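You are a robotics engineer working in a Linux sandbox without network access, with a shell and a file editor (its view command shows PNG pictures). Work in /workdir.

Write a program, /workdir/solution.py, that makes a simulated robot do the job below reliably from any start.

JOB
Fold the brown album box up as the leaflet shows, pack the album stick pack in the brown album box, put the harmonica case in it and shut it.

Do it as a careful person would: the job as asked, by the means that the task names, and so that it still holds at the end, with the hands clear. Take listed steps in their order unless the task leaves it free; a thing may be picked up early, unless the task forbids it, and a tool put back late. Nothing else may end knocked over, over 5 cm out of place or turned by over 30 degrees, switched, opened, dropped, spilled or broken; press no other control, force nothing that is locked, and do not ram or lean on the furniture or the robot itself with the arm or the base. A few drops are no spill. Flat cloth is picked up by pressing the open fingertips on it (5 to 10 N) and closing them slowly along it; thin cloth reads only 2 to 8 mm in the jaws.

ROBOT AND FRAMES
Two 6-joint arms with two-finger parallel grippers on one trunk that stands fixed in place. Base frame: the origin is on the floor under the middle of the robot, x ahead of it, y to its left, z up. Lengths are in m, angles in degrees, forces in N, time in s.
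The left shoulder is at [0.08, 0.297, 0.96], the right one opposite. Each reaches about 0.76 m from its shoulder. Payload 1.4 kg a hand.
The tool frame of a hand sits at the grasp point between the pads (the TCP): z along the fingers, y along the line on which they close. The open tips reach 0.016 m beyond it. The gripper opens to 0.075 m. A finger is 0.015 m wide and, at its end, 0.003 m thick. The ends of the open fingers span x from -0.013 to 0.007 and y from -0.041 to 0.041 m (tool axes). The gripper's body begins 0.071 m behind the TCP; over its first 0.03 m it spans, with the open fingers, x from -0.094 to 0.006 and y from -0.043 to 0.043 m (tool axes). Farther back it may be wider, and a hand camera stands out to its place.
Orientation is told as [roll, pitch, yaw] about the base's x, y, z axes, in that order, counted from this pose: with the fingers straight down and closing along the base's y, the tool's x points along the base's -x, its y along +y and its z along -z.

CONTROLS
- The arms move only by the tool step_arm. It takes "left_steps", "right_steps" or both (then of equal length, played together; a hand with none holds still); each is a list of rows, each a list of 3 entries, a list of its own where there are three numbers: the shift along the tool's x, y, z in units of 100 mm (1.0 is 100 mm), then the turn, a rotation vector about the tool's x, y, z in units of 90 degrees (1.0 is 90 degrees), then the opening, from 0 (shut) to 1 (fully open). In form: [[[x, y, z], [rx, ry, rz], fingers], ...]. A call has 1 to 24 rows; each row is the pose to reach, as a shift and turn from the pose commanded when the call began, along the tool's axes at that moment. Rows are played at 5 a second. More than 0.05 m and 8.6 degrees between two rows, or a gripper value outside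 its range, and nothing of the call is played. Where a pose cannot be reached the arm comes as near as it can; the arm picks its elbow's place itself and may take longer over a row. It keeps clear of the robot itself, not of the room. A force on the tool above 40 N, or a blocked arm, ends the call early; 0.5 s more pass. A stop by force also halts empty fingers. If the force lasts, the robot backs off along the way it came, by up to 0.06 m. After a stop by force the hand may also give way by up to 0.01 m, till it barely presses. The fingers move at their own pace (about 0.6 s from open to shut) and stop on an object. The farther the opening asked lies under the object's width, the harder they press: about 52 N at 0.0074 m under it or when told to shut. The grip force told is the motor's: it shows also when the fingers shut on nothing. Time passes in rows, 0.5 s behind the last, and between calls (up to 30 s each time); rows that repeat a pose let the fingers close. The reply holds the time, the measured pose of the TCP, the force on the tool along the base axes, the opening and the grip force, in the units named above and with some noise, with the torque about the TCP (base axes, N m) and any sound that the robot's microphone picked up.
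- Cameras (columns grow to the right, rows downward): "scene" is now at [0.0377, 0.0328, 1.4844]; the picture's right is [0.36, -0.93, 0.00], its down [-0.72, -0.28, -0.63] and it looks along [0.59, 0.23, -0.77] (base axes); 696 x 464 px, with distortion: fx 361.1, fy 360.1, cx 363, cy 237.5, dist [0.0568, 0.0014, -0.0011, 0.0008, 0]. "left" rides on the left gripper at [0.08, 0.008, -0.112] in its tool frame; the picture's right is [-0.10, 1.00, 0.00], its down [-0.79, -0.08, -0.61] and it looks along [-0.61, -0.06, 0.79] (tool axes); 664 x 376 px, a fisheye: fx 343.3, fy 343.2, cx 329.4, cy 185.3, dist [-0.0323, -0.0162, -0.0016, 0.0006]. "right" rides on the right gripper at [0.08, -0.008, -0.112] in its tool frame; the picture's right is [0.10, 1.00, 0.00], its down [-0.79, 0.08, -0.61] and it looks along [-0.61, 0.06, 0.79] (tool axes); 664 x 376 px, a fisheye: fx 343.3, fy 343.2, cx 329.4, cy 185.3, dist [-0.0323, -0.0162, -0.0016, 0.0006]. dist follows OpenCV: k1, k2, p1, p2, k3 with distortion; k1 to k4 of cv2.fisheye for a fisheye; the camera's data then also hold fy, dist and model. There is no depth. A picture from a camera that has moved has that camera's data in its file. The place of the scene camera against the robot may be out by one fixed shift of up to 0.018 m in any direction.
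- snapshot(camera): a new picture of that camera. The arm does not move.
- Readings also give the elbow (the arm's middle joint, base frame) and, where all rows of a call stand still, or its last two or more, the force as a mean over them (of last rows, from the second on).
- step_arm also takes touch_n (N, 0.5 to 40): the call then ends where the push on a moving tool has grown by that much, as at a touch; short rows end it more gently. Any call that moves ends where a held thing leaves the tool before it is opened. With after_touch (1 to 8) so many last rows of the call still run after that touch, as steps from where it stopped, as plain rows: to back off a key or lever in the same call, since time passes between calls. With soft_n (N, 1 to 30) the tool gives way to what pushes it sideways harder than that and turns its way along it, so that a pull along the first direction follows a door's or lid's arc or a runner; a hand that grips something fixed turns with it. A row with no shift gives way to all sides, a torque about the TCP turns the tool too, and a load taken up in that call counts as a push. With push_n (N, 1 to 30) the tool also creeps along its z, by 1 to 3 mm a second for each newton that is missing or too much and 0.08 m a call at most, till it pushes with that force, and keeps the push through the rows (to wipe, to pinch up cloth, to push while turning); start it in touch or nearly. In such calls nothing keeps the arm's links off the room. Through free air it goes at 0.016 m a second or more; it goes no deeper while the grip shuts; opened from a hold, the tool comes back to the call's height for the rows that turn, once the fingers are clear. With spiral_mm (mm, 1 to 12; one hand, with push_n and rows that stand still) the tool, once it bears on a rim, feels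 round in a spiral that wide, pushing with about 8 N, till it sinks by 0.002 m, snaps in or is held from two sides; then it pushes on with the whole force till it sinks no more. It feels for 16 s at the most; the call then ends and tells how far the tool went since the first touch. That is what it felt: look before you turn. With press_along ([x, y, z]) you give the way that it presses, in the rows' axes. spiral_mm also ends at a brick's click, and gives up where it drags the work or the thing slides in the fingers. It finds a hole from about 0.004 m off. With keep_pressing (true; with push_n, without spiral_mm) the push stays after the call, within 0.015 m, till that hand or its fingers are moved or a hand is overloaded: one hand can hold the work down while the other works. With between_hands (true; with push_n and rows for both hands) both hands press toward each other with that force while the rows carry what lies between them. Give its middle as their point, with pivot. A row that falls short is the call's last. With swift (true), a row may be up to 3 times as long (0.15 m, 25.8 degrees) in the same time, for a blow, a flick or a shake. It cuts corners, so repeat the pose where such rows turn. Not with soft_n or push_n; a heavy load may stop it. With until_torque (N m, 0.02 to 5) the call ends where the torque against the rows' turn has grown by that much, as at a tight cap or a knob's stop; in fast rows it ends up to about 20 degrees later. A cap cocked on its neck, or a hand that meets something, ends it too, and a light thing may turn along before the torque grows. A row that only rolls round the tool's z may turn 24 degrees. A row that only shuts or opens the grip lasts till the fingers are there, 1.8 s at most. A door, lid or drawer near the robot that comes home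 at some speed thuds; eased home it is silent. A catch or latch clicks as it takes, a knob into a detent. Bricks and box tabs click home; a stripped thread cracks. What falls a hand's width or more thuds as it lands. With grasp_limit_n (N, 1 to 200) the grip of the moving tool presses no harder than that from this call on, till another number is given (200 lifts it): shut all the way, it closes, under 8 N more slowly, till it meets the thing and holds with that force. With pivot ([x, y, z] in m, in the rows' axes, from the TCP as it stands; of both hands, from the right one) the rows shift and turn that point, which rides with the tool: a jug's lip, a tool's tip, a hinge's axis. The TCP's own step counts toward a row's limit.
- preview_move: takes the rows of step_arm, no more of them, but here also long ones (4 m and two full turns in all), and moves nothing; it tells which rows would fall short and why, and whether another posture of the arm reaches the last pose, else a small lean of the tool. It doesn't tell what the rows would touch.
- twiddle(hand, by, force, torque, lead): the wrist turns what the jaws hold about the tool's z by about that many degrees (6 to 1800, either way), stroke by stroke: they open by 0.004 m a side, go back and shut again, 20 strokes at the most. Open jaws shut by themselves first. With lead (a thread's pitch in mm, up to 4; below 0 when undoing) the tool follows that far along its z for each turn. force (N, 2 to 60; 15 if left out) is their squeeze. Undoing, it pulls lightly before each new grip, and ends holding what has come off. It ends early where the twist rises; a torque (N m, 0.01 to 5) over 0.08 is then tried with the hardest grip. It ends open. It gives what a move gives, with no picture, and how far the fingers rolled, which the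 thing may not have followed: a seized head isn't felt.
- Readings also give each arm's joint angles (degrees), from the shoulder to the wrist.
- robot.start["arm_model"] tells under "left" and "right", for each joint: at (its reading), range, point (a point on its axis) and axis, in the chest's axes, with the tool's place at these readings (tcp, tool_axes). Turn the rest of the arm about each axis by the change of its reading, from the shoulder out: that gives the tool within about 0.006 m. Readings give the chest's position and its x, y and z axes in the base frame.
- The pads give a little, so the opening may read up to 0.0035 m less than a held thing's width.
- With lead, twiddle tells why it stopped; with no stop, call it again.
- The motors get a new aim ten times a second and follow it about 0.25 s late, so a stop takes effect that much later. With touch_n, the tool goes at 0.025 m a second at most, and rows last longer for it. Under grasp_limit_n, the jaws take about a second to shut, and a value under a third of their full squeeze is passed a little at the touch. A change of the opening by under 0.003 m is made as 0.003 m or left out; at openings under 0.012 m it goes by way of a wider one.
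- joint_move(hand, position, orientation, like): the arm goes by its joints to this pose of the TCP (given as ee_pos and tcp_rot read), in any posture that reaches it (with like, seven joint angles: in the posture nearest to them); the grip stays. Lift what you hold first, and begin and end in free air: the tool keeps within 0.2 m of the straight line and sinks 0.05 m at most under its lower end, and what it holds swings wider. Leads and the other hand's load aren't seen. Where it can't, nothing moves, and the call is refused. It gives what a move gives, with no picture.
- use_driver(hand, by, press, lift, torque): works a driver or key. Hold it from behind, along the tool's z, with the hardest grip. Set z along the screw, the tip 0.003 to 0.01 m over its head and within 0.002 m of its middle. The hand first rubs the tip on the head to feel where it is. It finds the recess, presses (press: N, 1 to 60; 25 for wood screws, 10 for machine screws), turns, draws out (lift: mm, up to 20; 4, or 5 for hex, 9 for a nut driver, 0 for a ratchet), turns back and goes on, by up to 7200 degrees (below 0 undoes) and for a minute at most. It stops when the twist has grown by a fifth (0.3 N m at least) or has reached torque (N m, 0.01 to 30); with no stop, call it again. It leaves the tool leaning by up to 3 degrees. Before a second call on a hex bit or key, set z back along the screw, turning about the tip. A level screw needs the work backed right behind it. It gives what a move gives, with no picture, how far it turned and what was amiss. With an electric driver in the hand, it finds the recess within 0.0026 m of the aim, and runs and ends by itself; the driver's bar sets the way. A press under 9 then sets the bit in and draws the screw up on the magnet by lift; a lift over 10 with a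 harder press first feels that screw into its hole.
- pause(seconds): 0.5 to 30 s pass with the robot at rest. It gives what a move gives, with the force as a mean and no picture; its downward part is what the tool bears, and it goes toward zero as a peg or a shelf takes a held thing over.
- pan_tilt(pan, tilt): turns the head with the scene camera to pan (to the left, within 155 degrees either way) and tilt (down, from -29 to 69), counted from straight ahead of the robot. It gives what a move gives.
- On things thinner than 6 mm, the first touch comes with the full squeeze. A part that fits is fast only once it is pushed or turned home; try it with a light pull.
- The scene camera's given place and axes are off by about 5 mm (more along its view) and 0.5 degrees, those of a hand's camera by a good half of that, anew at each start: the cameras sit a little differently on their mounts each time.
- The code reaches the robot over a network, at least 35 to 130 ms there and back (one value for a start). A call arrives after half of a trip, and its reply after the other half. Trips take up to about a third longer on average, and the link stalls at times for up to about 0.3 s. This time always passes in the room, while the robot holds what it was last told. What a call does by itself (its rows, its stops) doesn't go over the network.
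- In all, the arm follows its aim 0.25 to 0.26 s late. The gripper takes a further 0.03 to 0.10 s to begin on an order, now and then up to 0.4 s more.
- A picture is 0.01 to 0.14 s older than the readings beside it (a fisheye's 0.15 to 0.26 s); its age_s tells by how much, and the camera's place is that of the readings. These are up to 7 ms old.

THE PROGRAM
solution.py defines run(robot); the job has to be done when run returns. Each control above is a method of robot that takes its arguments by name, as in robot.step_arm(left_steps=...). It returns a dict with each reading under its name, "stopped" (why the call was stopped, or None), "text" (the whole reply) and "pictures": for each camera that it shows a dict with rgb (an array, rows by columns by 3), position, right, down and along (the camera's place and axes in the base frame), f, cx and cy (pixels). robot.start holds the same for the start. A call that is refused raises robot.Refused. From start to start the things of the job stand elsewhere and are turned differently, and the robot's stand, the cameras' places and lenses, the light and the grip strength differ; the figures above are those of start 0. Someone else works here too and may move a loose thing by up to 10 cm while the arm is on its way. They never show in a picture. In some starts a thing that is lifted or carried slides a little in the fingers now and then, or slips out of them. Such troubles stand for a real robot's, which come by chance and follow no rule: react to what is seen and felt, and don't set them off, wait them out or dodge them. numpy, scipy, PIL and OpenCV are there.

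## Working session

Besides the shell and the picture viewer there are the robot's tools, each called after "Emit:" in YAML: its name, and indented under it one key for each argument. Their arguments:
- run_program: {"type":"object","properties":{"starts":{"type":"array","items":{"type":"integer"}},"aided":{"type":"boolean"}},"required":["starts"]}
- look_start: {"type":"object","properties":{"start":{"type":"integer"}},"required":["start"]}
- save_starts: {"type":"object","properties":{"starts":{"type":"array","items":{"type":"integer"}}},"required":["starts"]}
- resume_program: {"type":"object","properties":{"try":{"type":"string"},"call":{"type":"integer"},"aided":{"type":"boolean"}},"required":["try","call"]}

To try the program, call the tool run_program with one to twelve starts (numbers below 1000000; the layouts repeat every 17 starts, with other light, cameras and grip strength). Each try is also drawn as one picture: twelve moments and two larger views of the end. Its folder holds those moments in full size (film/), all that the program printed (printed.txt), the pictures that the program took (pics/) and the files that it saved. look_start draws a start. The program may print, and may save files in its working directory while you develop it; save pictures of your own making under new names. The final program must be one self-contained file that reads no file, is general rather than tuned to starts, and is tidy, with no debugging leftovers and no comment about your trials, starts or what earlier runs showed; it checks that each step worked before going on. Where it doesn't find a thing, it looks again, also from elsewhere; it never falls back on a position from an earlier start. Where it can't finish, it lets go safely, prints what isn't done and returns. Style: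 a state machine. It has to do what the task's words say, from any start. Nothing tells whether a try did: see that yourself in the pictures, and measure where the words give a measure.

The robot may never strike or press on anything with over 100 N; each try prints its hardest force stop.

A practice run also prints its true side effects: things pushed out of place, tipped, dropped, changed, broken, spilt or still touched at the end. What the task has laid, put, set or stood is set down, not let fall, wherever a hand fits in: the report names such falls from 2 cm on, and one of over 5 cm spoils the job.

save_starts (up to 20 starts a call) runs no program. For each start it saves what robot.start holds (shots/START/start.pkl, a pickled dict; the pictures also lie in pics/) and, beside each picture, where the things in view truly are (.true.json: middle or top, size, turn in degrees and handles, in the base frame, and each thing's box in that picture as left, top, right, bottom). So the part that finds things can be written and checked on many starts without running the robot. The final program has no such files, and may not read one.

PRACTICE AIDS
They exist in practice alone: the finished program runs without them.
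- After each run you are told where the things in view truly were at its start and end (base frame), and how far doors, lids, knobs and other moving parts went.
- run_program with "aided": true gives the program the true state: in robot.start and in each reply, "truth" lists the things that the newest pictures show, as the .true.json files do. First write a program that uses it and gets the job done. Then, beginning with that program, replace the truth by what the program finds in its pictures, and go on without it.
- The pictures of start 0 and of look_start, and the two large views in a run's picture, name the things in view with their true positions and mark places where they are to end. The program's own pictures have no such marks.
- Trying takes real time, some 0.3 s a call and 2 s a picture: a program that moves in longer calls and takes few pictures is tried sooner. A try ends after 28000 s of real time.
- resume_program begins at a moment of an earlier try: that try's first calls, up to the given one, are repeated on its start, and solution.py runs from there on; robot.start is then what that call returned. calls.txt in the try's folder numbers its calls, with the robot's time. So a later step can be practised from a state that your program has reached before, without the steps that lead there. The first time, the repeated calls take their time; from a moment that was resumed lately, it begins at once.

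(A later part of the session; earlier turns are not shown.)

```bash
cd /workdir/dev; cat src/70_job.py
```

```text
# ---------------------------------------------------------------- the job

EARS = ("front ear L", "front ear R", "back ear L", "back ear R")
LOCKED = {"front": 89.4, "top": 85, "inner": 94, "side L": 89.3, "side R": 89.3, "front ear L": 89.6, "front ear R": 89.6}


class Job(Bench):
    """The states of the job. Each does one piece of work, looks at what came of it and names the next state."""

    # What is left to do in each state, and how often it may be entered.
    STATES = {
        "survey": ("find the blank and the items", 1),
        "calibrate": ("measure the hands against the blank", 1),
        "sides": ("fold the sides up", 28),
        "ears": ("turn the ears in", 20),
        "front": ("roll the front wall over the ears and lock it", 8),
        "seam": ("make sure that the front wall is locked", 12),
        "pack": ("pack the items", 16),
        "fetch": ("draw an item nearer", 8),
        "wings": ("fold the lid's wings and flap", 28),
        "lid": ("bring the lid over", 5),
        "tuck": ("tuck the flap in and press the lid shut", 10),
        "check": ("make sure that the lid stays shut", 6),
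    }

    AFTER_SETBACK = {"front": "seam", "lid": "check", "tuck": "check"}

    def __init__(self, robot):
        super().__init__(robot)
        self.goals = {}         # how far each crease is to be overbent next time
        self.ironed = dict.fromkeys(CREASES, 0)
        self.pressings = 0      # how often the front wall was pressed to lock it
        self.cast = None        # the arms that shut the lid, and their ways
        self.steps = {}
        flips, leans = (1, -1), (0, 10, -10, 20, -20)
        for crease in ("side L", "side R"):
            self.steps[crease] = Role(ROOT, Folder, [crease], (0, 25, -25), flips, leans)
        for crease in EARS:
            self.steps[crease] = Role(ROOT, EarTurner, [crease], flips, (0, 15, 30))
        self.steps["front"] = Relay(Role(["left"], Pitcher, *Pitcher.WAYS), Role(["left"], Presser, *Presser.WAYS),
                                    Role(["right"], Roller, *Roller.WAYS))
        for crease, along in (("wing R", -15), ("wing L", 15), ("flap", 0)):
            self.steps[crease] = Role(ROOT, Folder, [crease], [along], flips, leans)
        self.steps["lid"] = Duet(Role(["left"], Closer, *Closer.WAYS), Role(["right"], Tucker, *Tucker.WAYS))

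    def ahead(self, step):
        """This step and the next few that are still to be done."""
        later = list(self.steps)[list(self.steps).index(step) + 1:]
        return [self.steps[name] for name in [step] + [n for n in later if n not in CREASES or self.angle(n) < 75][:6]]

    # -- finding things

    def survey(self, attempt):
        self.park_both()
        belief, chart = self.belief, Chart(WORKSPACE, 0.75, 0.005)
        blank = Chart((0, 0), 0.37, 0.005).fill(CARD.slabs(CARD.frames((0, 0, 0), {})), 0.02)
        for view in self.head_views():
            footing, _ = chart.search(chart.warp(belief.camera(view)[0], view.card), blank, 180)
            belief.reset(belief.part["box"], [*footing.place[:2] * 1000, footing.turn], (30, 30, 5))
            x, cov, share = belief.fit_card(view, belief.x, (5, 3, 3))
            if share > 0.55:
                belief.x, belief.cov, self.overview = x, cov, view
                if self.map_table():
                    return "calibrate"
        raise Trouble("the blank, the items and the leaflet are not all to be seen")

    def map_table(self):
        """Reads the table, the leaflet and the items from the head's picture."""
        camera, items = self.belief.camera(self.overview)[0], packing_list()
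        table, leaflet = find_table_and_leaflet(self.overview, camera, self.belief.frames())
        if table is None or not all(item.find(self.overview, camera, table) for item in items):
            return False
        self.site, self.loose = Site(table, leaflet), items
        return True

    def calibrate(self, attempt):
        for hand in ("right", "left"):
            arm, seen = self.call_on(hand), 0
            for place, lean, roll, bank in (((-10, 30, 150), 10, 0, 0), ((-30, -20, 110), 20, 70, 10),
                                            ((-20, 60, 120), 0, -70, -10), ((-10, -40, 90), 30, -20, 0)):
                at = on_card(self.belief.frames(), *place)
                away = (at - ROOT[hand]) * (1, 1, 0)
                at += unit(away) * (np.clip(np.linalg.norm(away), 0.3, 0.47) - np.linalg.norm(away))
                pose = Pose(at, rot(unit(away) * bank) @ facing(bearing(away), lean, roll), FULL_OPEN)
                if self.site.room(hand, [pose])[0] > 5:
                    self.travel(arm, pose)
                    view = self.rig.view(hand)
                    if not seen:
                        self.belief.fit_fingers(view)
                    seen += locate(self.belief, view, span=0.06, turn=8)
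            if not seen:
                raise Trouble(f"the {hand} hand's camera does not find the blank")
        self.belief.reset(self.belief.part["jitter"], 0, Belief.JITTER)
        self.map_table()
        self.planner, self.overview = Planner(self.site, self.belief.box), None
        return "sides"

    def sight(self, item, arm, pose):
        """Measures an item with a hand's camera; tells whether it lay where it was thought to."""
        before = item.footing
        self.travel(arm, pose)
        if self.spot_items([item], self.rig.view(arm.hand)):
            turn = wrap(item.footing.turn - before.turn, 180)
            item.footing = Footing(item.footing.place, before.turn + turn)
            return np.linalg.norm(item.footing.place - before.place) < 0.02 and abs(turn) < 12
        self.park_both()
        if not any(self.spot_items([item], view) for view in self.head_views()):
            raise Trouble(f"the {item.name} is not to be seen")
        return False

    # -- folding

    def fold(self, crease, overbend):
        """Gives a short panel the one stroke that suits how far up it stands."""
        (arm, way), = self.make_room(self.ahead(crease))
        stroke, angle = self.get_ready(arm, Folder, way), self.angle(crease)
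        under = [stroke.toe((stroke.length + 8, up), stroke.scooping_tilt(angle), 50) for up in (0, 50)]
        if angle >= 42:
            goal = stroke.iron(arm, angle, self.goals.get(crease, overbend))
            self.touched(**{crease: (angle - 8, 75, 110)})
        elif stroke.edge_height(angle) > 12 and self.site.room(arm.hand, under)[0] > 2:
            stroke.scoop(arm, angle)
            self.touched(**{crease: (0, 54, 75)})
        else:
            stroke.lift(arm, angle)
            self.touched(**{crease: (0, angle + 12, 55)})
        self.get_ready(arm, Folder, way)
        if angle >= 42:
            self.goals[crease] = min(goal + np.clip(1.6 * (88 - self.angle(crease)), 4, 12), 172)
        if angle < 65 and self.angle(crease) < angle + 2:
            self.steps[crease].shun(arm, way)
        self.ironed[crease] += angle >= 65

    def stands(self, crease, least):
        """Whether a panel is far enough up; a little less will do for each time that it has been gone over."""
        return self.angle(crease) >= least - 3 * self.ironed[crease] and crease not in self.unsure

    def sides(self, attempt):
        low = [side for side in ("side L", "side R") if not self.stands(side, 84)]
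        if not low:
            return "ears"
        self.fold(max(low, key=lambda side: (self.angle(side) > 8, self.steps[side].best(self.site, [self.belief.box])[0])),
                  145)
        return "sides"

    def ears(self, attempt):
        for crease in EARS:
            least, overbend = (79, 148) if crease.startswith("front") else (83, 158)
            if (self.angle(crease) < least or crease in self.unsure) and self.goals.get(crease, 0) < 180:
                if crease.startswith("back") and not self.locked and self.route_for(self.ahead(crease))[1] < 6:
                    continue        # there is room for this ear only once the front is folded
                (arm, way), = self.make_room(self.ahead(crease))
                self.look(arm, EarTurner(self.belief.frames(), *way).vantage(self.angle(crease)))
                if self.angle(crease) >= least:
                    return "ears"
                goal = min(self.goals.get(crease, overbend), 166)
                EarTurner(self.belief.frames(), *way).swing(arm, self.angle(crease), goal)
                self.touched(**{crease: (0, 85, 110)})
                self.look(arm, EarTurner(self.belief.frames(), *way).vantage(85))
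                self.goals[crease] = self.goals.get(crease, overbend) + 9 * (self.angle(crease) > 65)
                return "ears"
        return "pack" if self.locked else "front"

    def front(self, attempt):
        (holder, grip), (arm, way) = self.make_room(self.ahead("front"))
        self.park(holder)
        roller = self.get_ready(arm, Roller, way)
        self.travel(arm, roller.pose((170, 170), 0, -30, 0))
        hold, roller = self.get_ready(holder, Pitcher, grip), Roller(self.belief.frames(), *way)
        if self.angle("front") < 30 and min(self.angle(ear) for ear in EARS[:2]) < 70:
            return "ears"
        hold.hinge = np.clip(max(78.3 + 56.7 * cos(self.angle(ear)) for ear in EARS[2:]), HALF_Y, 131)  # ears prop it up
        hold.take(holder)
        planned = roller.origin
        if not roller.roll(arm, holder, hold, self.angle("front"), self.angle("top") + self.angle("inner")):
            raise Setback
        hold.origin = holder.here().at - (hold.pose(0).at - hold.origin)
        hold.leave(holder)
        self.belief.reset(self.belief.part["box"], self.belief.box + (roller.origin - planned) * (1000, 1000, 0), (5, 5, 3))
        self.belief.x = self.belief.bent(self.belief.x, LOCKED)
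        presser = Presser(self.belief.frames(), *self.steps["front"].sequel(self.site, self.belief.box, ("right", way)))
        self.travel(holder, presser.pose(45))
        roller.lock(arm, holder, presser)
        self.pressings += 1
        self.park(holder)
        self.travel(arm, roller.vantage())
        return "seam"

    def seam(self, attempt):
        clicked = self.rig.clicks >= 2
        if not clicked:
            self.park_both()
        guesses = [((80, 89, 92), (83, 90, 96))] * bool(self.pressings) + [
            ((0, 3, 30), (0, 1, 10)), ((30, 50, 80), (0, 10, 25)), ((45, 60, 85), (25, 50, 80))]
        self.tell_apart(self.arms["right"] if clicked else None,
                        [dict(front=front, top=roll, inner=roll, back=(0, 6, 20)) for front, roll in guesses[::clicked or -1]])
        if self.angle("front") < 84 or self.angle("top") + self.angle("inner") < 160:
            self.rig.clicks = 0
            self.touched(**{ear: (20, self.angle(ear), 105) for ear in EARS[:2]})
            return "front"
        if not clicked and self.pressings < 3:
            return "front"
        self.locked = list(LOCKED)
        self.belief.reset([self.belief.slot(crease) for crease in LOCKED], list(LOCKED.values()), 0.05)
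        return "ears"

    # -- packing

    def grasps(self, item, hand, lean):
        """The room that a hand with this lean has at an item, and the footing from which it has the most."""
        packer, rated = Packer(self.belief.frames(), item, 0, lean), []
        for turn in (0, 180):
            footing = Footing(item.footing.place, item.footing.turn + turn)
            low = packer.pose(footing, 0, 16)
            rated.append((min(self.site.room(hand, [low, packer.pose(footing, 60, 16), packer.vantage(footing)])[0],
                              self.leeway(low.tcp, low.R, low.width, item) + 4), footing))
        return max(rated, key=lambda r: r[0])

    def carrying_room(self, hand, way):
        """The room that a hand has all the way from an item to its berth, less what that way costs."""
        packer = Packer(self.belief.frames(), *way)
        room, footing = self.grasps(packer.item, hand, packer.lean)
        poses = packer.outline + packer.way(hand, footing, self.obstacles(packer.item))
        room = min(room + 6, self.site.room(hand, poses)[0])
        return room - packer.cost * np.clip(room / 20, 0, 0.7)

    def is_in_box(self, item):
        corners = (item.corners() - on_card(self.belief.frames(), 0, 0, 0)) @ self.belief.frames()[0][0]
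        return (abs(corners).max(0)[:2] < (0.09, 0.072)).all()

    def pack(self, attempt):
        if not self.loose:
            return "wings"
        item = self.loose[0]
        role = Role(ROOT, Packer, [item], *Packer.WAYS)
        role.strokes = {cast: packer for cast, packer in role.strokes.items()
                        if self.grasps(item, cast[0][0], packer.lean)[0] > 6}
        if not role.strokes or self.planner.chart(role).max() < 6:
            return "fetch"
        self.make_room([role] + self.ahead("wing R"))
        room, hand, way = max(((self.carrying_room(hand, way), hand, way) for (hand, way), in role.strokes),
                              key=lambda r: r[0])
        if room < 1:
            return "fetch"
        arm = self.call_on(hand)
        packer = self.get_ready(arm, Packer, way)
        item.footing = self.grasps(item, hand, packer.lean)[1]
        if not self.sight(item, arm, packer.vantage(item.footing)):
            return "pack"
        self.watcher = None
        set_down = packer.take(arm) and packer.carry(arm, self.obstacles(item))
        if set_down:
            item.footing = packer.berth
        packer.release(arm)
        self.sight(item, arm, packer.vantage(item.footing))
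        if set_down and self.is_in_box(item):
            self.loose.remove(item)
        self.touched()
        return "pack"

    def fetch(self, attempt):
        item, rated = self.loose[0], []
        if self.is_in_box(item):
            self.loose.remove(item)
            return "pack"
        for hand, (lean, roll) in product(ROOT, Puller.WAYS):
            puller, start = Puller(hand, item, lean, roll), item.footing.place
            low = puller.pose(start, press=4)
            room = min(self.site.room(hand, [low, puller.pose(start, 35)])[0], self.leeway(low.tcp, low.R, 0, item))
            if room > 2:
                goal, worth = self.clear_spot(puller)
                rated.append((worth + 6 * min(room, 10) - lean / 4, puller, goal))
        if not rated:
            raise Trouble(f"the {item.name} is out of reach")
        _, puller, goal = max(rated, key=lambda r: r[0])
        arm, start = self.call_on(puller.hand), item.footing.place
        outlook = ROOT[arm.hand] + unit((start - ROOT[arm.hand]) * (1, 1, 0)) * min(
            np.linalg.norm((start - ROOT[arm.hand])[:2]) - 0.04, 0.56)
        pose = Pose((*outlook[:2], TABLE + 0.11), facing(bearing(start - ROOT[arm.hand]), 25), FULL_OPEN)
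        if self.sight(item, arm, pose):
            self.travel(arm, puller.pose(item.footing.place, 35))
            puller.draw(arm, goal)
            item.footing = Footing(goal, item.footing.turn)
            self.sight(item, arm, Pose(goal + EZ * 0.11, facing(bearing(goal - ROOT[arm.hand]), 10), FULL_OPEN))
        return "pack"

    def clear_spot(self, puller):
        """The best place to which an item can be drawn, and its worth."""
        item, root, things = puller.item, ROOT[puller.hand], self.obstacles(puller.item)[:, :2]
        start, rim = item.footing.place, item.top()[::2] - item.footing.place
        goals = start + [(*polar(r, a), 0) for r in np.arange(0.04, 0.3, 0.025) for a in range(0, 360, 15)]
        reach, apart = np.linalg.norm((goals - root)[:, :2], axis=1), cKDTree(things)
        clear = apart.query((np.linspace(start, goals, 9)[:, :, None] + rim)[..., :2])[0].min(-1)
        clear = np.minimum(clear, self.site.clearance(np.linspace(start, goals, 9)) - 0.06)
        worth = 1000 * (np.minimum(clear[-1], 0.045) * 3 + np.minimum(self.site.inside_edge(goals), 0.1) * 2
                        - np.maximum(abs(reach - 0.41) - 0.05, 0) - np.linalg.norm(goals - start, axis=1) / 10)
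        worth -= 1000 * ((clear.min(0) < np.minimum(clear[0] - 0.003, 0.015)) | (self.site.inside_edge(goals) < 0.05))
        for i in np.argsort(-worth)[:70]:
            way = [puller.pose(place) for place in np.linspace(start, goals[i], 8)[1:]]
            if self.site.room(puller.hand, [puller.pose(goals[i], up) for up in (0, 50)])[0] > 4 \
                    and min(self.leeway(pose.tcp, pose.R, 0, item) for pose in way) > 8:
                return goals[i], worth[i]
        return start, -1000

    # -- shutting

    def wings(self, attempt):
        for crease, least in (("wing R", 42), ("wing L", 42), ("flap", 38), ("wing L", 88), ("wing R", 88)):
            if not self.stands(crease, least):
                self.fold(crease, 164)
                return "wings"
        return "lid"

    def lid_angles(self):
        return [self.angle(crease) for crease in ("back", "lid", "flap")]

    def watch_lid(self, total, flap):
        """Measures the lid, which should stand at about these angles, from where the tucking hand is."""
        arm, way = self.cast[1]
        self.belief.reset(self.belief.slot("back"), 89, 1.5)
        self.touched(lid=(total - 103, total - 89, total - 75), flap=flap)
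        if not self.glance(arm):
            arm.glide(Tucker(self.belief.frames(), *way).aside(0.03))
            self.glance(arm)
        return Tucker(self.belief.frames(), *way)

    def lid(self, attempt):
        (closer, reach), (arm, way) = self.cast = self.make_room(self.ahead("lid"))
        self.park(closer)
        tucker, start = self.get_ready(arm, Tucker, way), self.lid_angles()[:2]
        lid = self.get_ready(closer, Closer, reach) if sum(start) < 35 else Closer(self.belief.frames(), *reach)
        self.travel(closer, lid.entry(*start))
        tucker.hold_down(arm)
        taken = arm.here().at
        misses = 0
        for went in lid.sweep(closer, *start):
            misses += not went
            if misses > 2 or (abs(arm.here().at - taken) > (0.025, 0.025, 0.012)).any():
                raise Setback
        lid.origin = lid.origin + (arm.here().at - taken) * (1, 1, 0)
        if not lid.settle(closer):
            lid.leave(closer)
            raise Setback
        arm.glide(tucker.hold(press=2), tucker.pose((15, 66), 0, -40, 0), tucker.pose((45, 85), 0, -45, 0), tucker.aside())
        return "tuck"

    def tuck(self, attempt):
        (closer, reach), (arm, _) = self.cast
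        for _ in range(2):
            tucker = self.watch_lid(Closer.AJAR, (30, min(self.angle("flap"), 60), 75))
            lid, (back, fold, flap) = Closer(self.belief.frames(), *reach), self.lid_angles()
            if self.unsure:
                break
            lid.bear(closer, back + fold)
            for _ in range(2):
                self.rig.follow({closer: lid.astride(lid.AJAR)}, 0.012)
                closer.lead = closer.lead * EZ
            if abs(back + fold - lid.AJAR) < 5:
                break
        if not self.unsure:
            tucker.bend(arm, closer, back, lid.AJAR, flap)
            tucker = self.watch_lid(156, (85, 95, 105))
            tucker.lower(arm, closer)
            tucker.press(arm)
            if not self.is_shut(arm, ((88, 60, 55),)):
                return "tuck"
        lid.leave(closer)
        self.let_go()
        return "check"

    def is_shut(self, arm, other_ways):
        """Whether the lid is down, rather than standing in one of these other ways."""
        self.tell_apart(arm, [dict(back=(back - 12, back, min(back + 12, 91)), lid=(lid - 15, lid, lid + 15),
                                   flap=(15, flap, 95)) for back, lid, flap in ((89, 85, 87), *other_ways)])
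        return sum(self.lid_angles()[:2]) > 172

    def check(self, attempt):
        self.rig.call("pause", seconds=10)
        sprung = ((89, 55, 55), (62, 52, 55), (40, 60, 55), (50, 20, 55), (25, 15, 55), (5, 15, 55))
        return "done" if self.is_shut(None, sprung) else "lid"

    def work(self, state="survey"):
        entered = dict.fromkeys(self.STATES, 0)
        try:
            while state != "done":
                if entered[state] == self.STATES[state][1]:
                    raise Trouble("it did not come right in several tries")
                entered[state] += 1
                try:
                    state = getattr(self, state)(entered[state] - 1)
                except Setback:
                    self.let_go()
                    state = self.AFTER_SETBACK.get(state, state)
            print("The box is folded, packed and shut.")
        except (Trouble, self.rig.robot.Refused) as trouble:
            left = [task for task, _ in list(self.STATES.values())[list(self.STATES).index(state):]]
            print(f"Stopped, as {trouble}. Not done: {'; '.join(left)}.")
            self.let_go()


def run(robot):
    Job(robot).work()
```

```bash
cd /workdir/dev; cat src/55_strokes.py
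```

```text
class Pitcher(WallHolder):
    """Holds a side wall and pitches the box, so that its front comes off the table."""

    WAYS = (("side L", "side R"), [48], [-1], range(0, 25, 5))      # clear of the inner wall and of the back ear

    @property
    def outline(self):
        return [self.pose(0, WIDE, 55), self.pose(0, press=14), self.pose(self.pitch)]

    @property
    def duet(self):
        return [self.pose(self.pitch)] * 2 + [self.pose(0, press=14)] * 4

    @property
    def pitch(self):
        """The pitch that lifts the front crease by half the base's depth."""
        return np.arcsin(HALF_Y / (HALF_Y + self.hinge)) / RAD

    def front_crease(self, pitch):
        return polar(HALF_Y + self.hinge, pitch) - (HALF_Y + self.hinge, 0)


class Roller(Straddle):
    """Pushes the front wall up and rolls its inner wall over the ears and down into the box."""

    WAYS = ((0, 35, -35), (1, -1), range(-25, 26, 5))
    # The inner fingertip's place, the hand's tilt, the gap, the push inward and the push down.
    OVER = ((-11, 83, -31, 68, 3, 0), (-23, 79, -31, 68, 5, 2), (-32, 72, -31, 68, 4.5, 3.5))
    ASTRIDE = (-38, 68, -31, 47, 4.5, 4.5)
    DOWN = ((-43, 57, -21, 48, 3.5, 6), (-43, 48, -13, 46, 3.5, 7), (-39, 40, -8, 40, 3.5, 9), (-32, 31, -3, 33, 3, 10),
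            (-30, 18, 0, 30, 3, 10), (-27, 7, 0, 27, 3, 8))

    def __init__(self, frames, along, flip, lean):
        super().__init__(frames, "front", along, flip, lean)
        self.cost += abs(along) / 10

    @property
    def outline(self):
        return [self.vantage()] + self.duet

    @property
    def duet(self):
        return [self.tip((80, 100), -35), self.tip((-10, 165), -20)] + [
            self.station(*station) for station in (self.ASTRIDE, self.DOWN[1], self.DOWN[-1])] + [self.pinch(0)]

    def vantage(self):
        return self.pose((10, 120), 0, 0, WIDE)

    def tip(self, place, tilt, gap=0, **loads):
        return self.pose(place, -gap / 2 - 1.5, tilt, gap, **loads)

    def station(self, out, up, tilt, gap, inward, press):
        return self.tip((out, up), tilt, gap, inward=inward, press=press)

    @staticmethod
    def behind(front, slope, along):
        """The place behind the inner wall when the front wall and itself have these slopes."""
        return polar(48.9, front) + polar(6.5, front + 0.25 * (slope - front)) + polar(along, slope) + polar(3, slope - 90)

    def raise_wall(self, arm, holder, hold):
        """Gets behind the front while the other hand pitches the box, and stands it up as the box comes level."""
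        rig, taken, crease = arm.rig, holder.here().at, hold.front_crease(hold.pitch)
        holder.glide(*[hold.pose(p, press=1) for p in np.linspace(0, hold.pitch, 6)], spin=25)
        start = crease + polar(107, hold.pitch - 2) - polar(30, 65)
        middle, last = crease + self.behind(65, 70, 28), self.behind(78, 86, 30)
        arm.glide(self.tip(start + (45, 50), -35), self.tip(start + (16, 0), -35))
        for pose in (self.tip((start + middle) / 2 + 5, -35, inward=0.2), self.tip(middle, -30, inward=0.4),
                     self.tip(crease + last, -20, inward=0.7)):
            rig.follow({arm: pose}, 0.008, speed=0.04)
        pitches = np.linspace(hold.pitch, 0, 16)[1:]
        rig.move({arm: [self.tip(hold.front_crease(p) + last, -20, inward=1) for p in pitches],
                  holder: [hold.pose(p, press=1) for p in pitches]}, speed=0.2)
        self.origin = self.origin + (holder.here().at - taken) * (1, 1, 0)
        holder.glide(hold.pose(0, press=14))
        arm.lead = np.zeros(3)
        shut, opened = self.tip(last, -20, inward=1), self.station(8, 85, -31, 68, 1, 0)
        arm.glide(*[shut.towards(opened, k) for k in np.linspace(0, 1, 9)[1:]])

    def inner_tip(self, arm):
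        return self.measure(arm, -arm.width * 500 - 1.5)

    def come_up(self, arm, height):
        """Brings the open hand up to a front that is half raised already."""
        arm.glide(self.station(110, 100, -31, 68, 0, 0), self.station(100, 62, -31, 68, 0, 0),
                  self.station(50, 68, -31, 68, 0, 0))
        arm.glide(self.station(15, height, -31, 68, 0.7, 0), speed=0.04)

    def bend_over(self, arm, firmness):
        """Takes the inner wall over the ears, leaning harder where it holds back; tells whether it was felt to go."""
        for out, up, tilt, gap, inward, press in self.OVER:
            for extra in range(5):
                arm.glide(self.station(out, up, tilt, gap, inward * firmness + extra, press * firmness), speed=0.04)
                short = self.inner_tip(arm)[0] - out
                if short < 7:
                    break
            if abs(short) > 17:
                return False
        return True

    def roll_down(self, arm, fresh):
        """Takes the inner wall down into the box, pressing harder where it holds back; tells whether it went."""
        arm.glide(self.station(*self.ASTRIDE), dwell=2, speed=0.03)
        if fresh and self.inner_tip(arm)[1] < 55:
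            return False
        stuck = 0
        for out, up, tilt, gap, inward, press in self.DOWN:
            for extra in range(4):
                arm.glide(self.station(out, up, tilt, gap - 2 * extra, inward, press + 3 * extra), speed=0.04)
                if self.inner_tip(arm)[1] < up + 7:
                    stuck = 0
                    break
            else:
                stuck += 1
            if stuck > 1:
                break
        return not stuck

    def roll(self, arm, holder, hold, front, bend):
        """Rolls the wall into the box from these angles of its foot and its top; tells whether it is pinched there."""
        if front < 40:
            self.raise_wall(arm, holder, hold)
        else:
            holder.glide(hold.pose(0, press=14))
            self.come_up(arm, 80 if bend < 60 else 68)
        return (bend >= 60 or self.bend_over(arm, np.interp(bend, (8, 20), (1, 0.5)))) \
            and self.roll_down(arm, bend < 15) and self.clamp(arm)

    def pinch(self, gap):
        return self.pose((1.5, 2), max(gap, 9) / 2, 0, max(gap, 9), press=3, inward=3 * (gap > 15),
                         squeeze=max(9 - gap, 0))

    def clamp(self, arm):
        """Pinches the two walls together at their foot; tells whether they are between the fingers."""
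        arm.glide(self.pinch(19), dwell=2)
        arm.glide(self.pinch(0), dwell=5)
        self.origin = self.origin + self.out * (self.measure(arm)[0] + 3) / 1000
        return arm.width > 0.0045

    def lock(self, arm, other, presser):
        """Eases the pinch while the other hand presses on the wall's top, till the tabs click into their slots."""
        other.glide(presser.pose(8))
        for press in (16, 22, 26, 30):
            other.glide(presser.pose(press=press), speed=0.02, dwell=2)
            for gap in (10, 13, 0):
                if arm.rig.clicks < 2:
                    arm.glide(self.pinch(gap), dwell=4)
            if arm.rig.clicks >= 2:
                break
        other.glide(presser.pose(press=1), presser.pose(60))
        arm.glide(self.pose((-3, 5), 0, 0, 28), dwell=2)
        arm.glide(self.pose((-3, 75), 0, 0, 28))


class Presser:
    """Presses on one end of the front wall's top with the shut fingertips."""

    WAYS = ((-75, 75), (-90, -70), range(5, 50, 10))

    def __init__(self, frames, x, heading, lean):
        self.at = on_card(frames, x, 5 - HALF_Y, WALL + 4)
        self.R = frames[0][0] @ rot(EY * np.sign(x) * lean) @ facing(heading)
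        self.cost = lean / 15 + abs(heading + 90) / 7

    @property
    def outline(self):
        return [self.pose(60), self.pose(press=22)]

    @property
    def duet(self):
        return self.outline

    def pose(self, up=0, press=0):
        return Pose(self.at + EZ * up / 1000, self.R, 0, TIP - EX * 0.003, -EZ * press)


class Packer:
    """Holds an item by its long sides; the hand may lean along the item."""

    WAYS = ((0, 180), range(-20, 45, 5))

    def __init__(self, frames, item, turn, lean):
        self.item, self.lean, self.cost = item, lean, abs(lean) / 10
        self.berth = Footing(on_card(frames, item.berth, 0, 0), bearing(frames[0][0][:, 1]) + turn)

    @property
    def outline(self):
        return [self.vantage(self.berth), self.pose(self.berth, 70, WIDE), self.pose(self.berth, THICK)]

    def vantage(self, footing):
        pose = self.pose(footing, 0, WIDE)
        back = pose.R @ (0.02, 0, -0.075)
        return pose.but(at=pose.at + back + EZ * (0.07 - back[2]))

    def pose(self, footing, up, spare=0, press=0, shut=False):
        """The fingertips are at the item when that stands `up` mm over this footing."""
        return Pose(footing.place + EZ * (up + 7) / 1000, facing(footing.turn, self.lean),
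                    min(self.item.size[1] + spare / 1000, FULL_OPEN), push=-EZ * press, aim=0 if shut else None)

    def holds(self, arm):
        return abs(arm.width - self.item.size[1]) < 0.006

    def take(self, arm):
        footing = self.item.footing
        arm.glide(self.pose(footing, 35, 20), self.pose(footing, 0, 20), speed=0.05)
        arm.glide(self.pose(footing, 0, 3), dwell=1)
        arm.glide(self.pose(footing, 0, shut=True), dwell=8, grasp_limit_n=25)
        return self.holds(arm)

    def way(self, hand, start, obstacles):
        """Poses that take the item from this footing to over its berth, no higher than it and the hand need."""
        places = np.linspace(start.place, self.berth.place, 16)
        turns = np.linspace(*[wrap(end.turn - bearing(end.place - ROOT[hand])) for end in (start, self.berth)], 16)
        footings = [Footing(place, turn + bearing(place - ROOT[hand])) for place, turn in zip(places, turns)]
        ups = []
        for footing in footings:
            pose = self.pose(footing, 0)
            middles, radii = hand_balls(pose.tcp, pose.R, pose.width)
            feet, reach = np.vstack([middles - EZ * radii[:, None], footing.place]), np.append(radii + 0.025, 0.085)
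            apart = obstacles[:, None] - feet
            ups.append(apart[np.linalg.norm(apart[..., :2], axis=-1) < reach][:, 2].max(initial=0) * 1000 + 13)
        return [self.pose(footing, up, shut=True) for footing, up in zip(footings, ndimage.maximum_filter1d(ups, 3))]

    def carry(self, arm, obstacles):
        """Sets the item down at its berth, or back where it was if the way is barred; tells whether it got there."""
        way = self.way(arm.hand, self.item.footing, obstacles)
        for part in (way[:1], way[1:8], way[8:], [self.pose(self.berth, 14, shut=True)]):
            went = arm.glide(*part, speed=0.1)
            if not self.holds(arm):
                return False
            if not went:
                arm.glide(*[self.pose(self.item.footing, up, shut=True) for up in (70, 11)])
                arm.glide(self.pose(self.item.footing, 0, press=3, shut=True), speed=0.02)
                return False
        arm.glide(self.pose(self.berth, THICK, press=3, shut=True), speed=0.02)
        return self.holds(arm)

    def release(self, arm):
        here = arm.here().but(width=min(self.item.size[1] + 0.014, FULL_OPEN))
        arm.glide(here, dwell=3, grasp_limit_n=200)
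        arm.glide(here.but(at=(*here.at[:2], TABLE + 0.08)))


class Puller:
    """Draws an item nearer with the shut fingertips pressed on its top."""

    WAYS = [(lean, roll) for lean in range(0, 64, 7) for roll in (0, 90, -90) if roll or lean < 45]

    def __init__(self, hand, item, lean, roll):
        self.hand, self.item, self.lean, self.roll = hand, item, lean, roll

    def pose(self, place, up=0, press=0, pull=(0, 0, 0)):
        R = facing(bearing(place - ROOT[self.hand]), self.lean, self.roll)
        return Pose((*place[:2], TABLE + self.item.size[2] + up / 1000), R, 0,
                    TIP - np.sign(R[2].round(2)) * (0.005, 0.003, 0), pull - EZ * press)

    def draw(self, arm, goal):
        start = self.item.footing.place
        arm.glide(self.pose(start, 35), self.pose(start, 10))
        arm.glide(self.pose(start, press=4), speed=0.02)
        arm.glide(*[self.pose(at, press=4, pull=unit(goal - start) * 1.5) for at in np.linspace(start, goal, 6)],
                  speed=0.05)
        arm.glide(self.pose(goal), self.pose(goal, 50))


class Closer(Straddle):
    """Lifts the lid and brings it over; `total` is the lid's fold plus that of the back wall."""

    AJAR = 149
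    WAYS = ((1, -1), range(-25, 26, 5))

    def __init__(self, frames, flip, lean):
        super().__init__(frames, "back", 0, flip, lean)
        self.low = Straddle(frames, "back", 0, flip, flip * min(flip * lean, 5))        # keeps its body off the table
        self.reach, self.proud = 48, 0      # where the finger bears at last: how far in, and how far off the lid

    @property
    def outline(self):
        return [self.pose((200, 120), 0, -15, WIDE), self.entry(0, 0), self.tip((228, 3), -50), self.under(193, 30),
                self.under(193, 54), self.under(62, 25), self.behind(90, 12, 75), self.tip((-43, 93), -33, WIDE)] \
            + self.duet

    @property
    def duet(self):
        return [self.astride(self.AJAR)] * 2

    def tip(self, place, tilt, gap=0, **loads):
        return (self.low if place[1] < 20 else self).pose(place, -gap / 2 - 3, tilt, gap, **loads)

    def under(self, radius, slope, force=0):
        """The fingertips are this far from the foot of the back wall, and push it round."""
        return self.tip(polar(radius, slope), -50, inward=force * sin(slope), press=-force * cos(slope))

    def behind(self, back, lid, along, force=0):
        """The fingertips push on the lid, this far from its crease."""
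        total = back + lid
        return self.tip(polar(48.9, back) + polar(along, total) + polar(THICK / 2, total - 90),
                        np.interp(total, (70, 100), (-50, -45)), inward=force * sin(total), press=-force * cos(total))

    def lid_height(self, total):
        return 48.9 - (self.reach * sin(total) + THICK / 2) / cos(total)

    def astride(self, total, inward=1, press=3):
        """One finger bears on the lid, and the other backs the back wall."""
        return self.tip((-self.reach, self.lid_height(total) + self.proud), -45,
                        min((self.reach + 2) / cos(45) - 3, WIDE), inward=inward, press=press)

    def entry(self, back, lid):
        """Where the hand begins: behind the back wall if that stands up, or else beyond the lid's end."""
        return self.under(100, 28) if back + lid > 62 else self.tip(polar(48.9, back) + polar(196, back + lid) + (0, 40), -50)

    def lift(self, arm, slope):
        """Gets under the end of the lid, lifts it and slides down to its root; yields whether each move went."""
        if slope < 12:
            yield arm.glide(self.tip((232, 12), -50))
            yield arm.glide(self.tip((228, 3), -50, press=2), self.tip((195, 3), -50, press=1, inward=1.5), speed=0.02)
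            yield arm.rig.follow({arm: self.tip((192, 12), -50, inward=1.5)}, 0.008, speed=0.03)
            arm.lead = np.zeros(3)
        else:
            yield arm.glide(self.under(240, slope - 10), self.under(190, slope - 10))
        yield arm.glide(*[self.under(191, angle, 1.2) for angle in np.linspace(max(slope, 10), 54, 5)], speed=0.06)
        yield arm.glide(self.under(62, 25))

    def sweep(self, arm, back, lid):
        """Stands the back wall up before it bends the lid, as else the wings would run into the ears."""
        if back + lid <= 62:
            yield from self.lift(arm, back + 0.75 * lid)
        lid = max(lid, 8)
        for angles in ((30, 45, 60), (75, 90)):
            yield arm.glide(*[self.behind(angle, lid, 12, 3.5) for angle in angles], speed=0.04)
        for fold, along, force in ((12, 75, 2), (24, 75, 3.5), (36, 68, 3.5), (46, 62, 3.5)):
            if fold > lid:
                yield arm.rig.follow({arm: self.behind(90, fold, along, force)}, 0.012)
        for gap in (0, WIDE):
            yield arm.glide(self.tip((-43, 93), -33, gap, inward=3, press=2), speed=0.04, dwell=gap > 0)

    def settle(self, arm):
        """Presses the lid down till it is ajar, and stops pushing the box; tells whether it went."""
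        for total in (143, 147, self.AJAR):
            arm.rig.follow({arm: self.astride(total, 2.5)}, 0.012)
        out, up = self.measure(arm, -arm.width * 500 - 3)
        self.reach, arm.lead = np.clip(-out, 36, 53), arm.lead * EZ
        arm.glide(self.astride(self.AJAR))
        return -out > 32 and up < self.lid_height(self.AJAR) + 12

    def bear(self, arm, total):
        """Notes where the finger is on a lid that is seen to stand at this angle."""
        out, up = self.measure(arm, -arm.width * 500 - 3)
        self.reach = np.clip(-out, 36, 53)
        self.proud = np.clip(up - self.lid_height(total), -8, 8)

    def leave(self, arm):
        arm.lead = np.zeros(3)
        arm.glide(*[self.tip(place, -45, WIDE) for place in ((5 - self.reach, 88), (-15, 105), (30, 110), (90, 110))],
                  speed=0.05)


class Tucker(Straddle):
    """Holds the box down while the lid comes over; then one finger leads the flap in, and the other the lid down."""

    WAYS = Closer.WAYS
    GAP = 40

    def __init__(self, frames, flip, lean):
        super().__init__(frames, "front", 0, flip, lean)

    @property
    def outline(self):
        return [self.aside(), self.hold(40), self.hold(press=14), self.tip((-10, 138))] + self.duet

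    @property
    def duet(self):
        return [self.tip((-15, 53)), self.tip((10, 27), press=7)]

    def tip(self, place, **loads):
        return self.pose(place, self.GAP / 2, -35, self.GAP, **loads)

    def hold(self, up=0, press=0):
        return self.pose((-5, 50 + up), 0, -40, 0, press=press, inward=press / 4)

    def hold_down(self, arm):
        """Sets the shut fingertips on the front wall's top, and only then presses."""
        arm.glide(self.hold(40))
        arm.rig.follow({arm: self.hold(12)}, 0.008)
        arm.glide(self.hold(-2), speed=0.02, dwell=1)
        arm.glide(self.hold(press=14))
        arm.lead = np.zeros(3)

    def aside(self, back=0):
        pose = self.pose((70, 100), 0, -45, 0)
        return pose.but(at=pose.at + pose.R @ (0.04, 0, -back))

    @staticmethod
    def on_flap(back, total, flap):
        """A place on the flap's outer face, near its edge."""
        out, up = polar(48.9, back) + polar(153.1, total) + polar(31, total + flap) + polar(THICK / 2, total + flap - 90)
        return np.array([-out - 2 * HALF_Y, up])

    def lead(self, arm, closer, stations):
        """Goes through these places with these pushes, which the other hand meets behind the back wall."""
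        for place, inward in stations:
            goal = self.tip(place, inward=inward, press=1.5)
            backing = closer.goal.but(at=closer.goal.at - closer.lead, push=self.out * inward)
            arm.rig.move({arm: [goal], closer: [backing]}, speed=0.05)
            arm.catch_up(goal, 0.012)

    def bend(self, arm, closer, back, total, flap):
        above = self.on_flap(back, total - 8, flap)
        arm.glide(self.tip(above + (40, 5)), self.tip(above))
        arm.glide(self.tip(self.on_flap(back, total + 1, flap + 5), press=1), speed=0.04)
        self.lead(arm, closer, (((-4, 100), 1), ((-6, 91), 2.5), ((-12, 83), 3.5), ((-13, 81), 3.5)))

    def lower(self, arm, closer):
        self.lead(arm, closer, (((-14, 79), 3.5), ((-15, 72), 3.5), ((-15.5, 63), 3.5), ((-15.5, 54), 3.5)))
        arm.lead = arm.lead * EZ
        self.lead(arm, closer, (((-9, 57), 1), ((11, 57), 0)))

    def press(self, arm):
        arm.glide(self.tip((10, 27), press=7), speed=0.03)
        arm.rig.call("pause", seconds=10)
        arm.lead = np.zeros(3)
        arm.glide(self.tip((10, 34)), self.tip((14, 55)), self.aside(), speed=0.04)
```

```bash
cd /workdir/dev; cat mockall.sh; (OMP_NUM_THREADS=1 python3 mock.py 0 6 16 > /tmp/mock_a.txt 2>&1 &) ; OMP_NUM_THREADS=1 python3 mock.py 7 12 13 2>&1 | tail -20; sleep 5; cat /tmp/mock_a.txt | tail
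```

```text
cd /workdir/dev; (python3 mock.py 0 1 2 3 4 5 6 7 8 > /tmp/a.txt & python3 mock.py 9 10 11 12 13 14 15 16 > /tmp/b.txt; wait); cat /tmp/a.txt /tmp/b.txt | cut -c1-100 | grep -v "^The box\|^mock"; for n in $(seq 0 16); do echo "$(grep -h "^mock $n " /tmp/a.txt /tmp/b.txt | cut -d' ' -f2,4,8,10): s$(grep -c 'take\b' /tmp/mock/$n/log.txt) f$(grep -c '== fetch' /tmp/mock/$n/log.txt) $(grep ROOM /tmp/mock/$n/log.txt | uniq | grep -o "'[-0-9]*')" | tr -d "')" | tr '\n' ' ')"; done
The box is folded, packed and shut.
mock 7 time 754 calls 412 oor 0 cpu 29
The box is folded, packed and shut.
mock 12 time 774 calls 409 oor 0 cpu 24
The box is folded, packed and shut.
mock 13 time 740 calls 404 oor 0 cpu 21
```

```bash
cd /workdir/dev; sleep 10; cat /tmp/mock_a.txt; cat src/65_bench.py
```

```text
The box is folded, packed and shut.
mock 0 time 748 calls 409 oor 0 cpu 25
The box is folded, packed and shut.
mock 6 time 757 calls 406 oor 0 cpu 26
The box is folded, packed and shut.
mock 16 time 748 calls 409 oor 0 cpu 28


# ---------------------------------------------------------------- the robot at its table

class Trouble(Exception):
    """A step cannot be finished."""


class Setback(Exception):
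    """A step has to be begun anew."""


class Bench:
    """Looking, moving the hands through free air and sliding the box."""

    def __init__(self, robot):
        self.rig = Rig(robot)
        self.belief, self.arms = self.rig.belief, self.rig.arms
        self.site = self.planner = None
        self.loose = []         # the items that still lie on the table
        self.unsure = {}        # the range in which each crease may be that was worked since the last look
        self.locked = ()        # the creases that can move no more
        self.watcher = None     # the arm that took the last look, if nothing was touched since

    def angle(self, crease):
        return self.belief.angles()[crease]

    def obstacles(self, but=None):
        """Points on the tops of the things on the table."""
        return np.vstack([CARD.points(self.belief.frames(), slice(1, None, 9))]
                         + [item.top() for item in self.loose if item is not but])

    def leeway(self, p, R, width, but=None):
        """How far a hand at these poses is, in mm, from the things on the table."""
        middles, radii = hand_balls(p, R, width)
        apart = middles[..., None, :] - self.obstacles(but)
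        apart[..., 2] = np.maximum(apart[..., 2], 0)
        return (np.minimum(np.linalg.norm(apart, axis=-1).min(-1), self.site.clearance(middles)) - radii).min(-1) * 1000

    def headroom(self, arm, p, R, width):
        """How far a hand at these poses is, in mm, from the table, the things on it and the other hand."""
        other = next(a for a in self.arms.values() if a is not arm)
        (middles, radii), (others, sizes) = hand_balls(p, R, width), hand_balls(*other.tool(), other.width)
        apart = (np.linalg.norm(middles[..., None, :] - others, axis=-1) - sizes).min(-1)
        return np.minimum(self.leeway(p, R, width),
                          (np.minimum(apart, middles[..., 2] - TABLE) - 0.02 - radii).min(-1) * 1000)

    def travel(self, arm, pose):
        """Takes a hand to a pose by the lowest way that is clear."""
        def links(pose, up=0.0, back=0.0):
            home = unit((ROOT[arm.hand] - pose.tcp) * (1, 1, 0))
            q = self.belief.link_angles(arm.hand, pose.tcp + EZ * up + home * back, pose.R)[0]
            return np.clip(q, JOINT_LOW + (1, 1, 18, 1, 1, 1), JOINT_HIGH - 1)

        here, rated = arm.here(), []
        for up, back in ((0, 0), (0.03, 0), (0.07, 0.01), (0.12, 0.04), (0.17, 0.08)):
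            path = [links(here), links(here, up, back), links(pose, up, back), links(pose)]
            path = path if up else path[::3]
            samples = np.vstack([np.linspace(a, b, 3 + joint_rows(arm.hand, a, b)) for a, b in zip(path, path[1:])])
            p, R = (np.array(part) for part in zip(*[self.belief.true_link(arm.hand, q) for q in samples]))
            room = self.headroom(arm, p, R, max(pose.width, arm.width)) if self.site else np.full(2, 99)
            rated.append((min(room.min() - min(room[0] - 4, room[-1] - 4, 30), 0), -up, path))
            if rated[-1][0] == 0:
                break
        return arm.swing(max(rated, key=lambda r: r[:2])[2], pose.aim)

    def park(self, arm):
        heading = 56 * np.sign(ROOT[arm.hand][1])
        pose = Pose(ROOT[arm.hand] + (*polar(0.27, heading), 0.06), facing(heading, 15), FULL_OPEN)
        return np.linalg.norm(arm.here().at - pose.at) < 0.04 or self.travel(arm, pose)

    def park_both(self):
        """Parks the hands; one that finds the other in its way goes again."""
        for arm in [arm for arm in self.arms.values() if not self.park(arm)]:
            self.park(arm)

    def let_go(self):
        """Stops pushing, opens both hands where they are, and takes them back, up and away."""
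        low = {arm: [arm.here()] for arm in self.arms.values() if arm.here().at[2] < TABLE + 0.13}
        for arm in self.arms.values():
            arm.lead = np.zeros(3)
        if low:
            self.rig.move(low)
        for arm in reversed(low):
            here = arm.here()
            loose, back = here.but(width=min(here.width + 0.02, FULL_OPEN)), here.at - here.R[:, 2] * 0.04
            arm.glide(loose, dwell=3, grasp_limit_n=200)
            arm.glide(loose.but(at=back), loose.but(at=(*back[:2], max(back[2], TABLE + 0.1))))
        self.park_both()

    def call_on(self, *hands):
        """Parks the hand that is not needed; gives the first of those that are."""
        for hand, arm in self.arms.items():
            if hand not in hands and not self.park(arm):
                self.park_both()
        return self.arms[hands[0]]

    def touched(self, **unsure):
        """Notes that the card was handled, and between which angles these creases may now stand."""
        self.watcher = None
        self.belief.loosen(self.belief.part["box"], (4, 4, 2))
        for crease, angle in self.belief.angles().items():
            if crease not in self.locked:
                self.belief.loosen(self.belief.slot(crease), 1.5 if abs(angle) > 3 else 0.2)
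        for crease, (low, likely, high) in unsure.items():
            self.belief.reset(self.belief.slot(crease), likely, 4)
            self.unsure[crease] = (low, high)

    def glance(self, arm, span=0.03, turn=4, doubting=False):
        """Measures the card with a hand's camera where it is, if need be doubting all creases; tells whether it was found."""
        view = self.rig.view(arm.hand)
        standing = {crease: (angle - 22, angle + 22) for crease, angle in self.belief.angles().items()
                    if angle > 30 and crease not in self.locked}
        found = locate(self.belief, view, self.unsure, span, turn) \
            or doubting and locate(self.belief, view, {**standing, **self.unsure}, span, turn)
        if found:
            self.watcher, self.unsure = arm, {}
        return found

    def look(self, arm, pose):
        """Measures the card with a hand's camera at this pose; where that fails, from higher up and with the head's."""
        if self.watcher is arm and np.linalg.norm(arm.here().tcp - pose.tcp) < 0.025 \
                and np.linalg.norm(rotvec(arm.here().R.T @ pose.R)) < 12:
            return
        self.belief.loosen(self.belief.part["box"], (1, 1, 0.3))
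        before = self.belief.box
        for up, span, turn in ((0, 0.03, 4), (0.05, 0.06, 12)):
            self.travel(arm, pose.but(at=pose.at + EZ * up))
            if self.glance(arm, span, turn, up > 0):
                if np.linalg.norm((self.belief.box - before) * (1, 1, 3)) > 35:
                    raise Setback
                return
        self.park_both()
        self.belief.loosen(self.belief.part["box"], (15, 15, 6))
        if not any(locate(self.belief, view, self.unsure, 0.15, 40) for view in self.head_views()):
            raise Trouble("the box is not found as it should be")
        raise Setback

    def tell_apart(self, arm, guesses):
        """Finds which of several guesses at the creases is right, with a hand's camera if one is given and will do."""
        self.touched()
        self.unsure = {}
        if arm and best_guess(self.belief, self.rig.view(arm.hand), guesses, 0.04, 6):
            return
        if not any(best_guess(self.belief, view, guesses, *search)
                   for view in self.head_views() for search in ((0.03, 4), (0.14, 32))):
            raise Trouble("the box is not found as it should be")

    def head_views(self):
        """Pictures of the table by the head's camera, each from another direction."""
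        for pan, tilt in ((20, 52), (0, 48), (38, 56), (-12, 45)):
            self.rig.call("pan_tilt", pan=pan, tilt=tilt)
            self.rig.call("pause", seconds=0.5)
            yield self.rig.view("scene")

    def spot_items(self, items, view):
        """Measures items in a picture; tells whether all of them were in it."""
        return all([item.find(view, self.belief.camera(view)[0], self.site.table) for item in items])

    def get_ready(self, arm, kind, way):
        """Looks at the card from where a stroke begins; gives that stroke."""
        self.look(arm, kind(self.belief.frames(), *way).outline[0])
        return kind(self.belief.frames(), *way)

    def walls(self):
        """The sides that stand high enough to be taken hold of."""
        return [side for side in ("side L", "side R") if self.angle(side) > 65]

    def slide_box(self, route):
        """Slides the box along a route, as far as one grip takes it."""
        role = Role(ROOT, WallHolder, self.walls(), *WallHolder.WAYS)
        for count in range(len(route), 1, -1):
            rating, ((hand, way),) = role.best(self.site, route[:count])
            if rating > 4:
                break
        else:
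            raise Trouble("the box is out of reach")
        arm = self.call_on(hand)
        grip = self.get_ready(arm, WallHolder, way)
        if np.linalg.norm((self.belief.box - route[0]) * (1, 1, 3)) > 25:
            return
        grip.take(arm)
        stops = route[:count] + np.linspace(self.belief.box - route[0], 0, count)
        grips = [WallHolder(CARD.frames(stop, self.belief.angles()), *way) for stop in stops[1:]]
        arm.glide(*[grip.pose(0) for grip in grips], speed=0.1, spin=30, dwell=2)
        grips[-1].leave(arm)
        self.belief.reset(self.belief.part["box"], stops[-1], (5, 5, 4))
        self.touched()
        self.get_ready(arm, WallHolder, way)

    def route_for(self, steps):
        return self.planner.route(steps, self.belief.box, self.belief.angles(), self.loose)

    def make_room(self, steps):
        """Slides the box, if need be, till the first of the steps can be done; gives each role's arm and way."""
        for tried in range(6):
            rating, cast = steps[0].best(self.site, [self.belief.box])
            rating = min(rating, max(self.site.footing(self.belief.box[None])[0] * 1000 + 12, 1))
            if rating < 7 and self.loose and not tried:
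                self.spot_items(self.loose, self.rig.view("scene"))
            route, promised = self.route_for(steps) if rating < 7 and self.walls() else (None, -1)
            if rating >= 7 or rating > 0 and (tried > 2 or promised < rating + 4):
                self.call_on(*[hand for hand, _ in cast])
                return [(self.arms[hand], way) for hand, way in cast]
            if promised < 3:
                break
            self.slide_box(route)
        raise Trouble("there is no place for the box where the hands can work on it")
```

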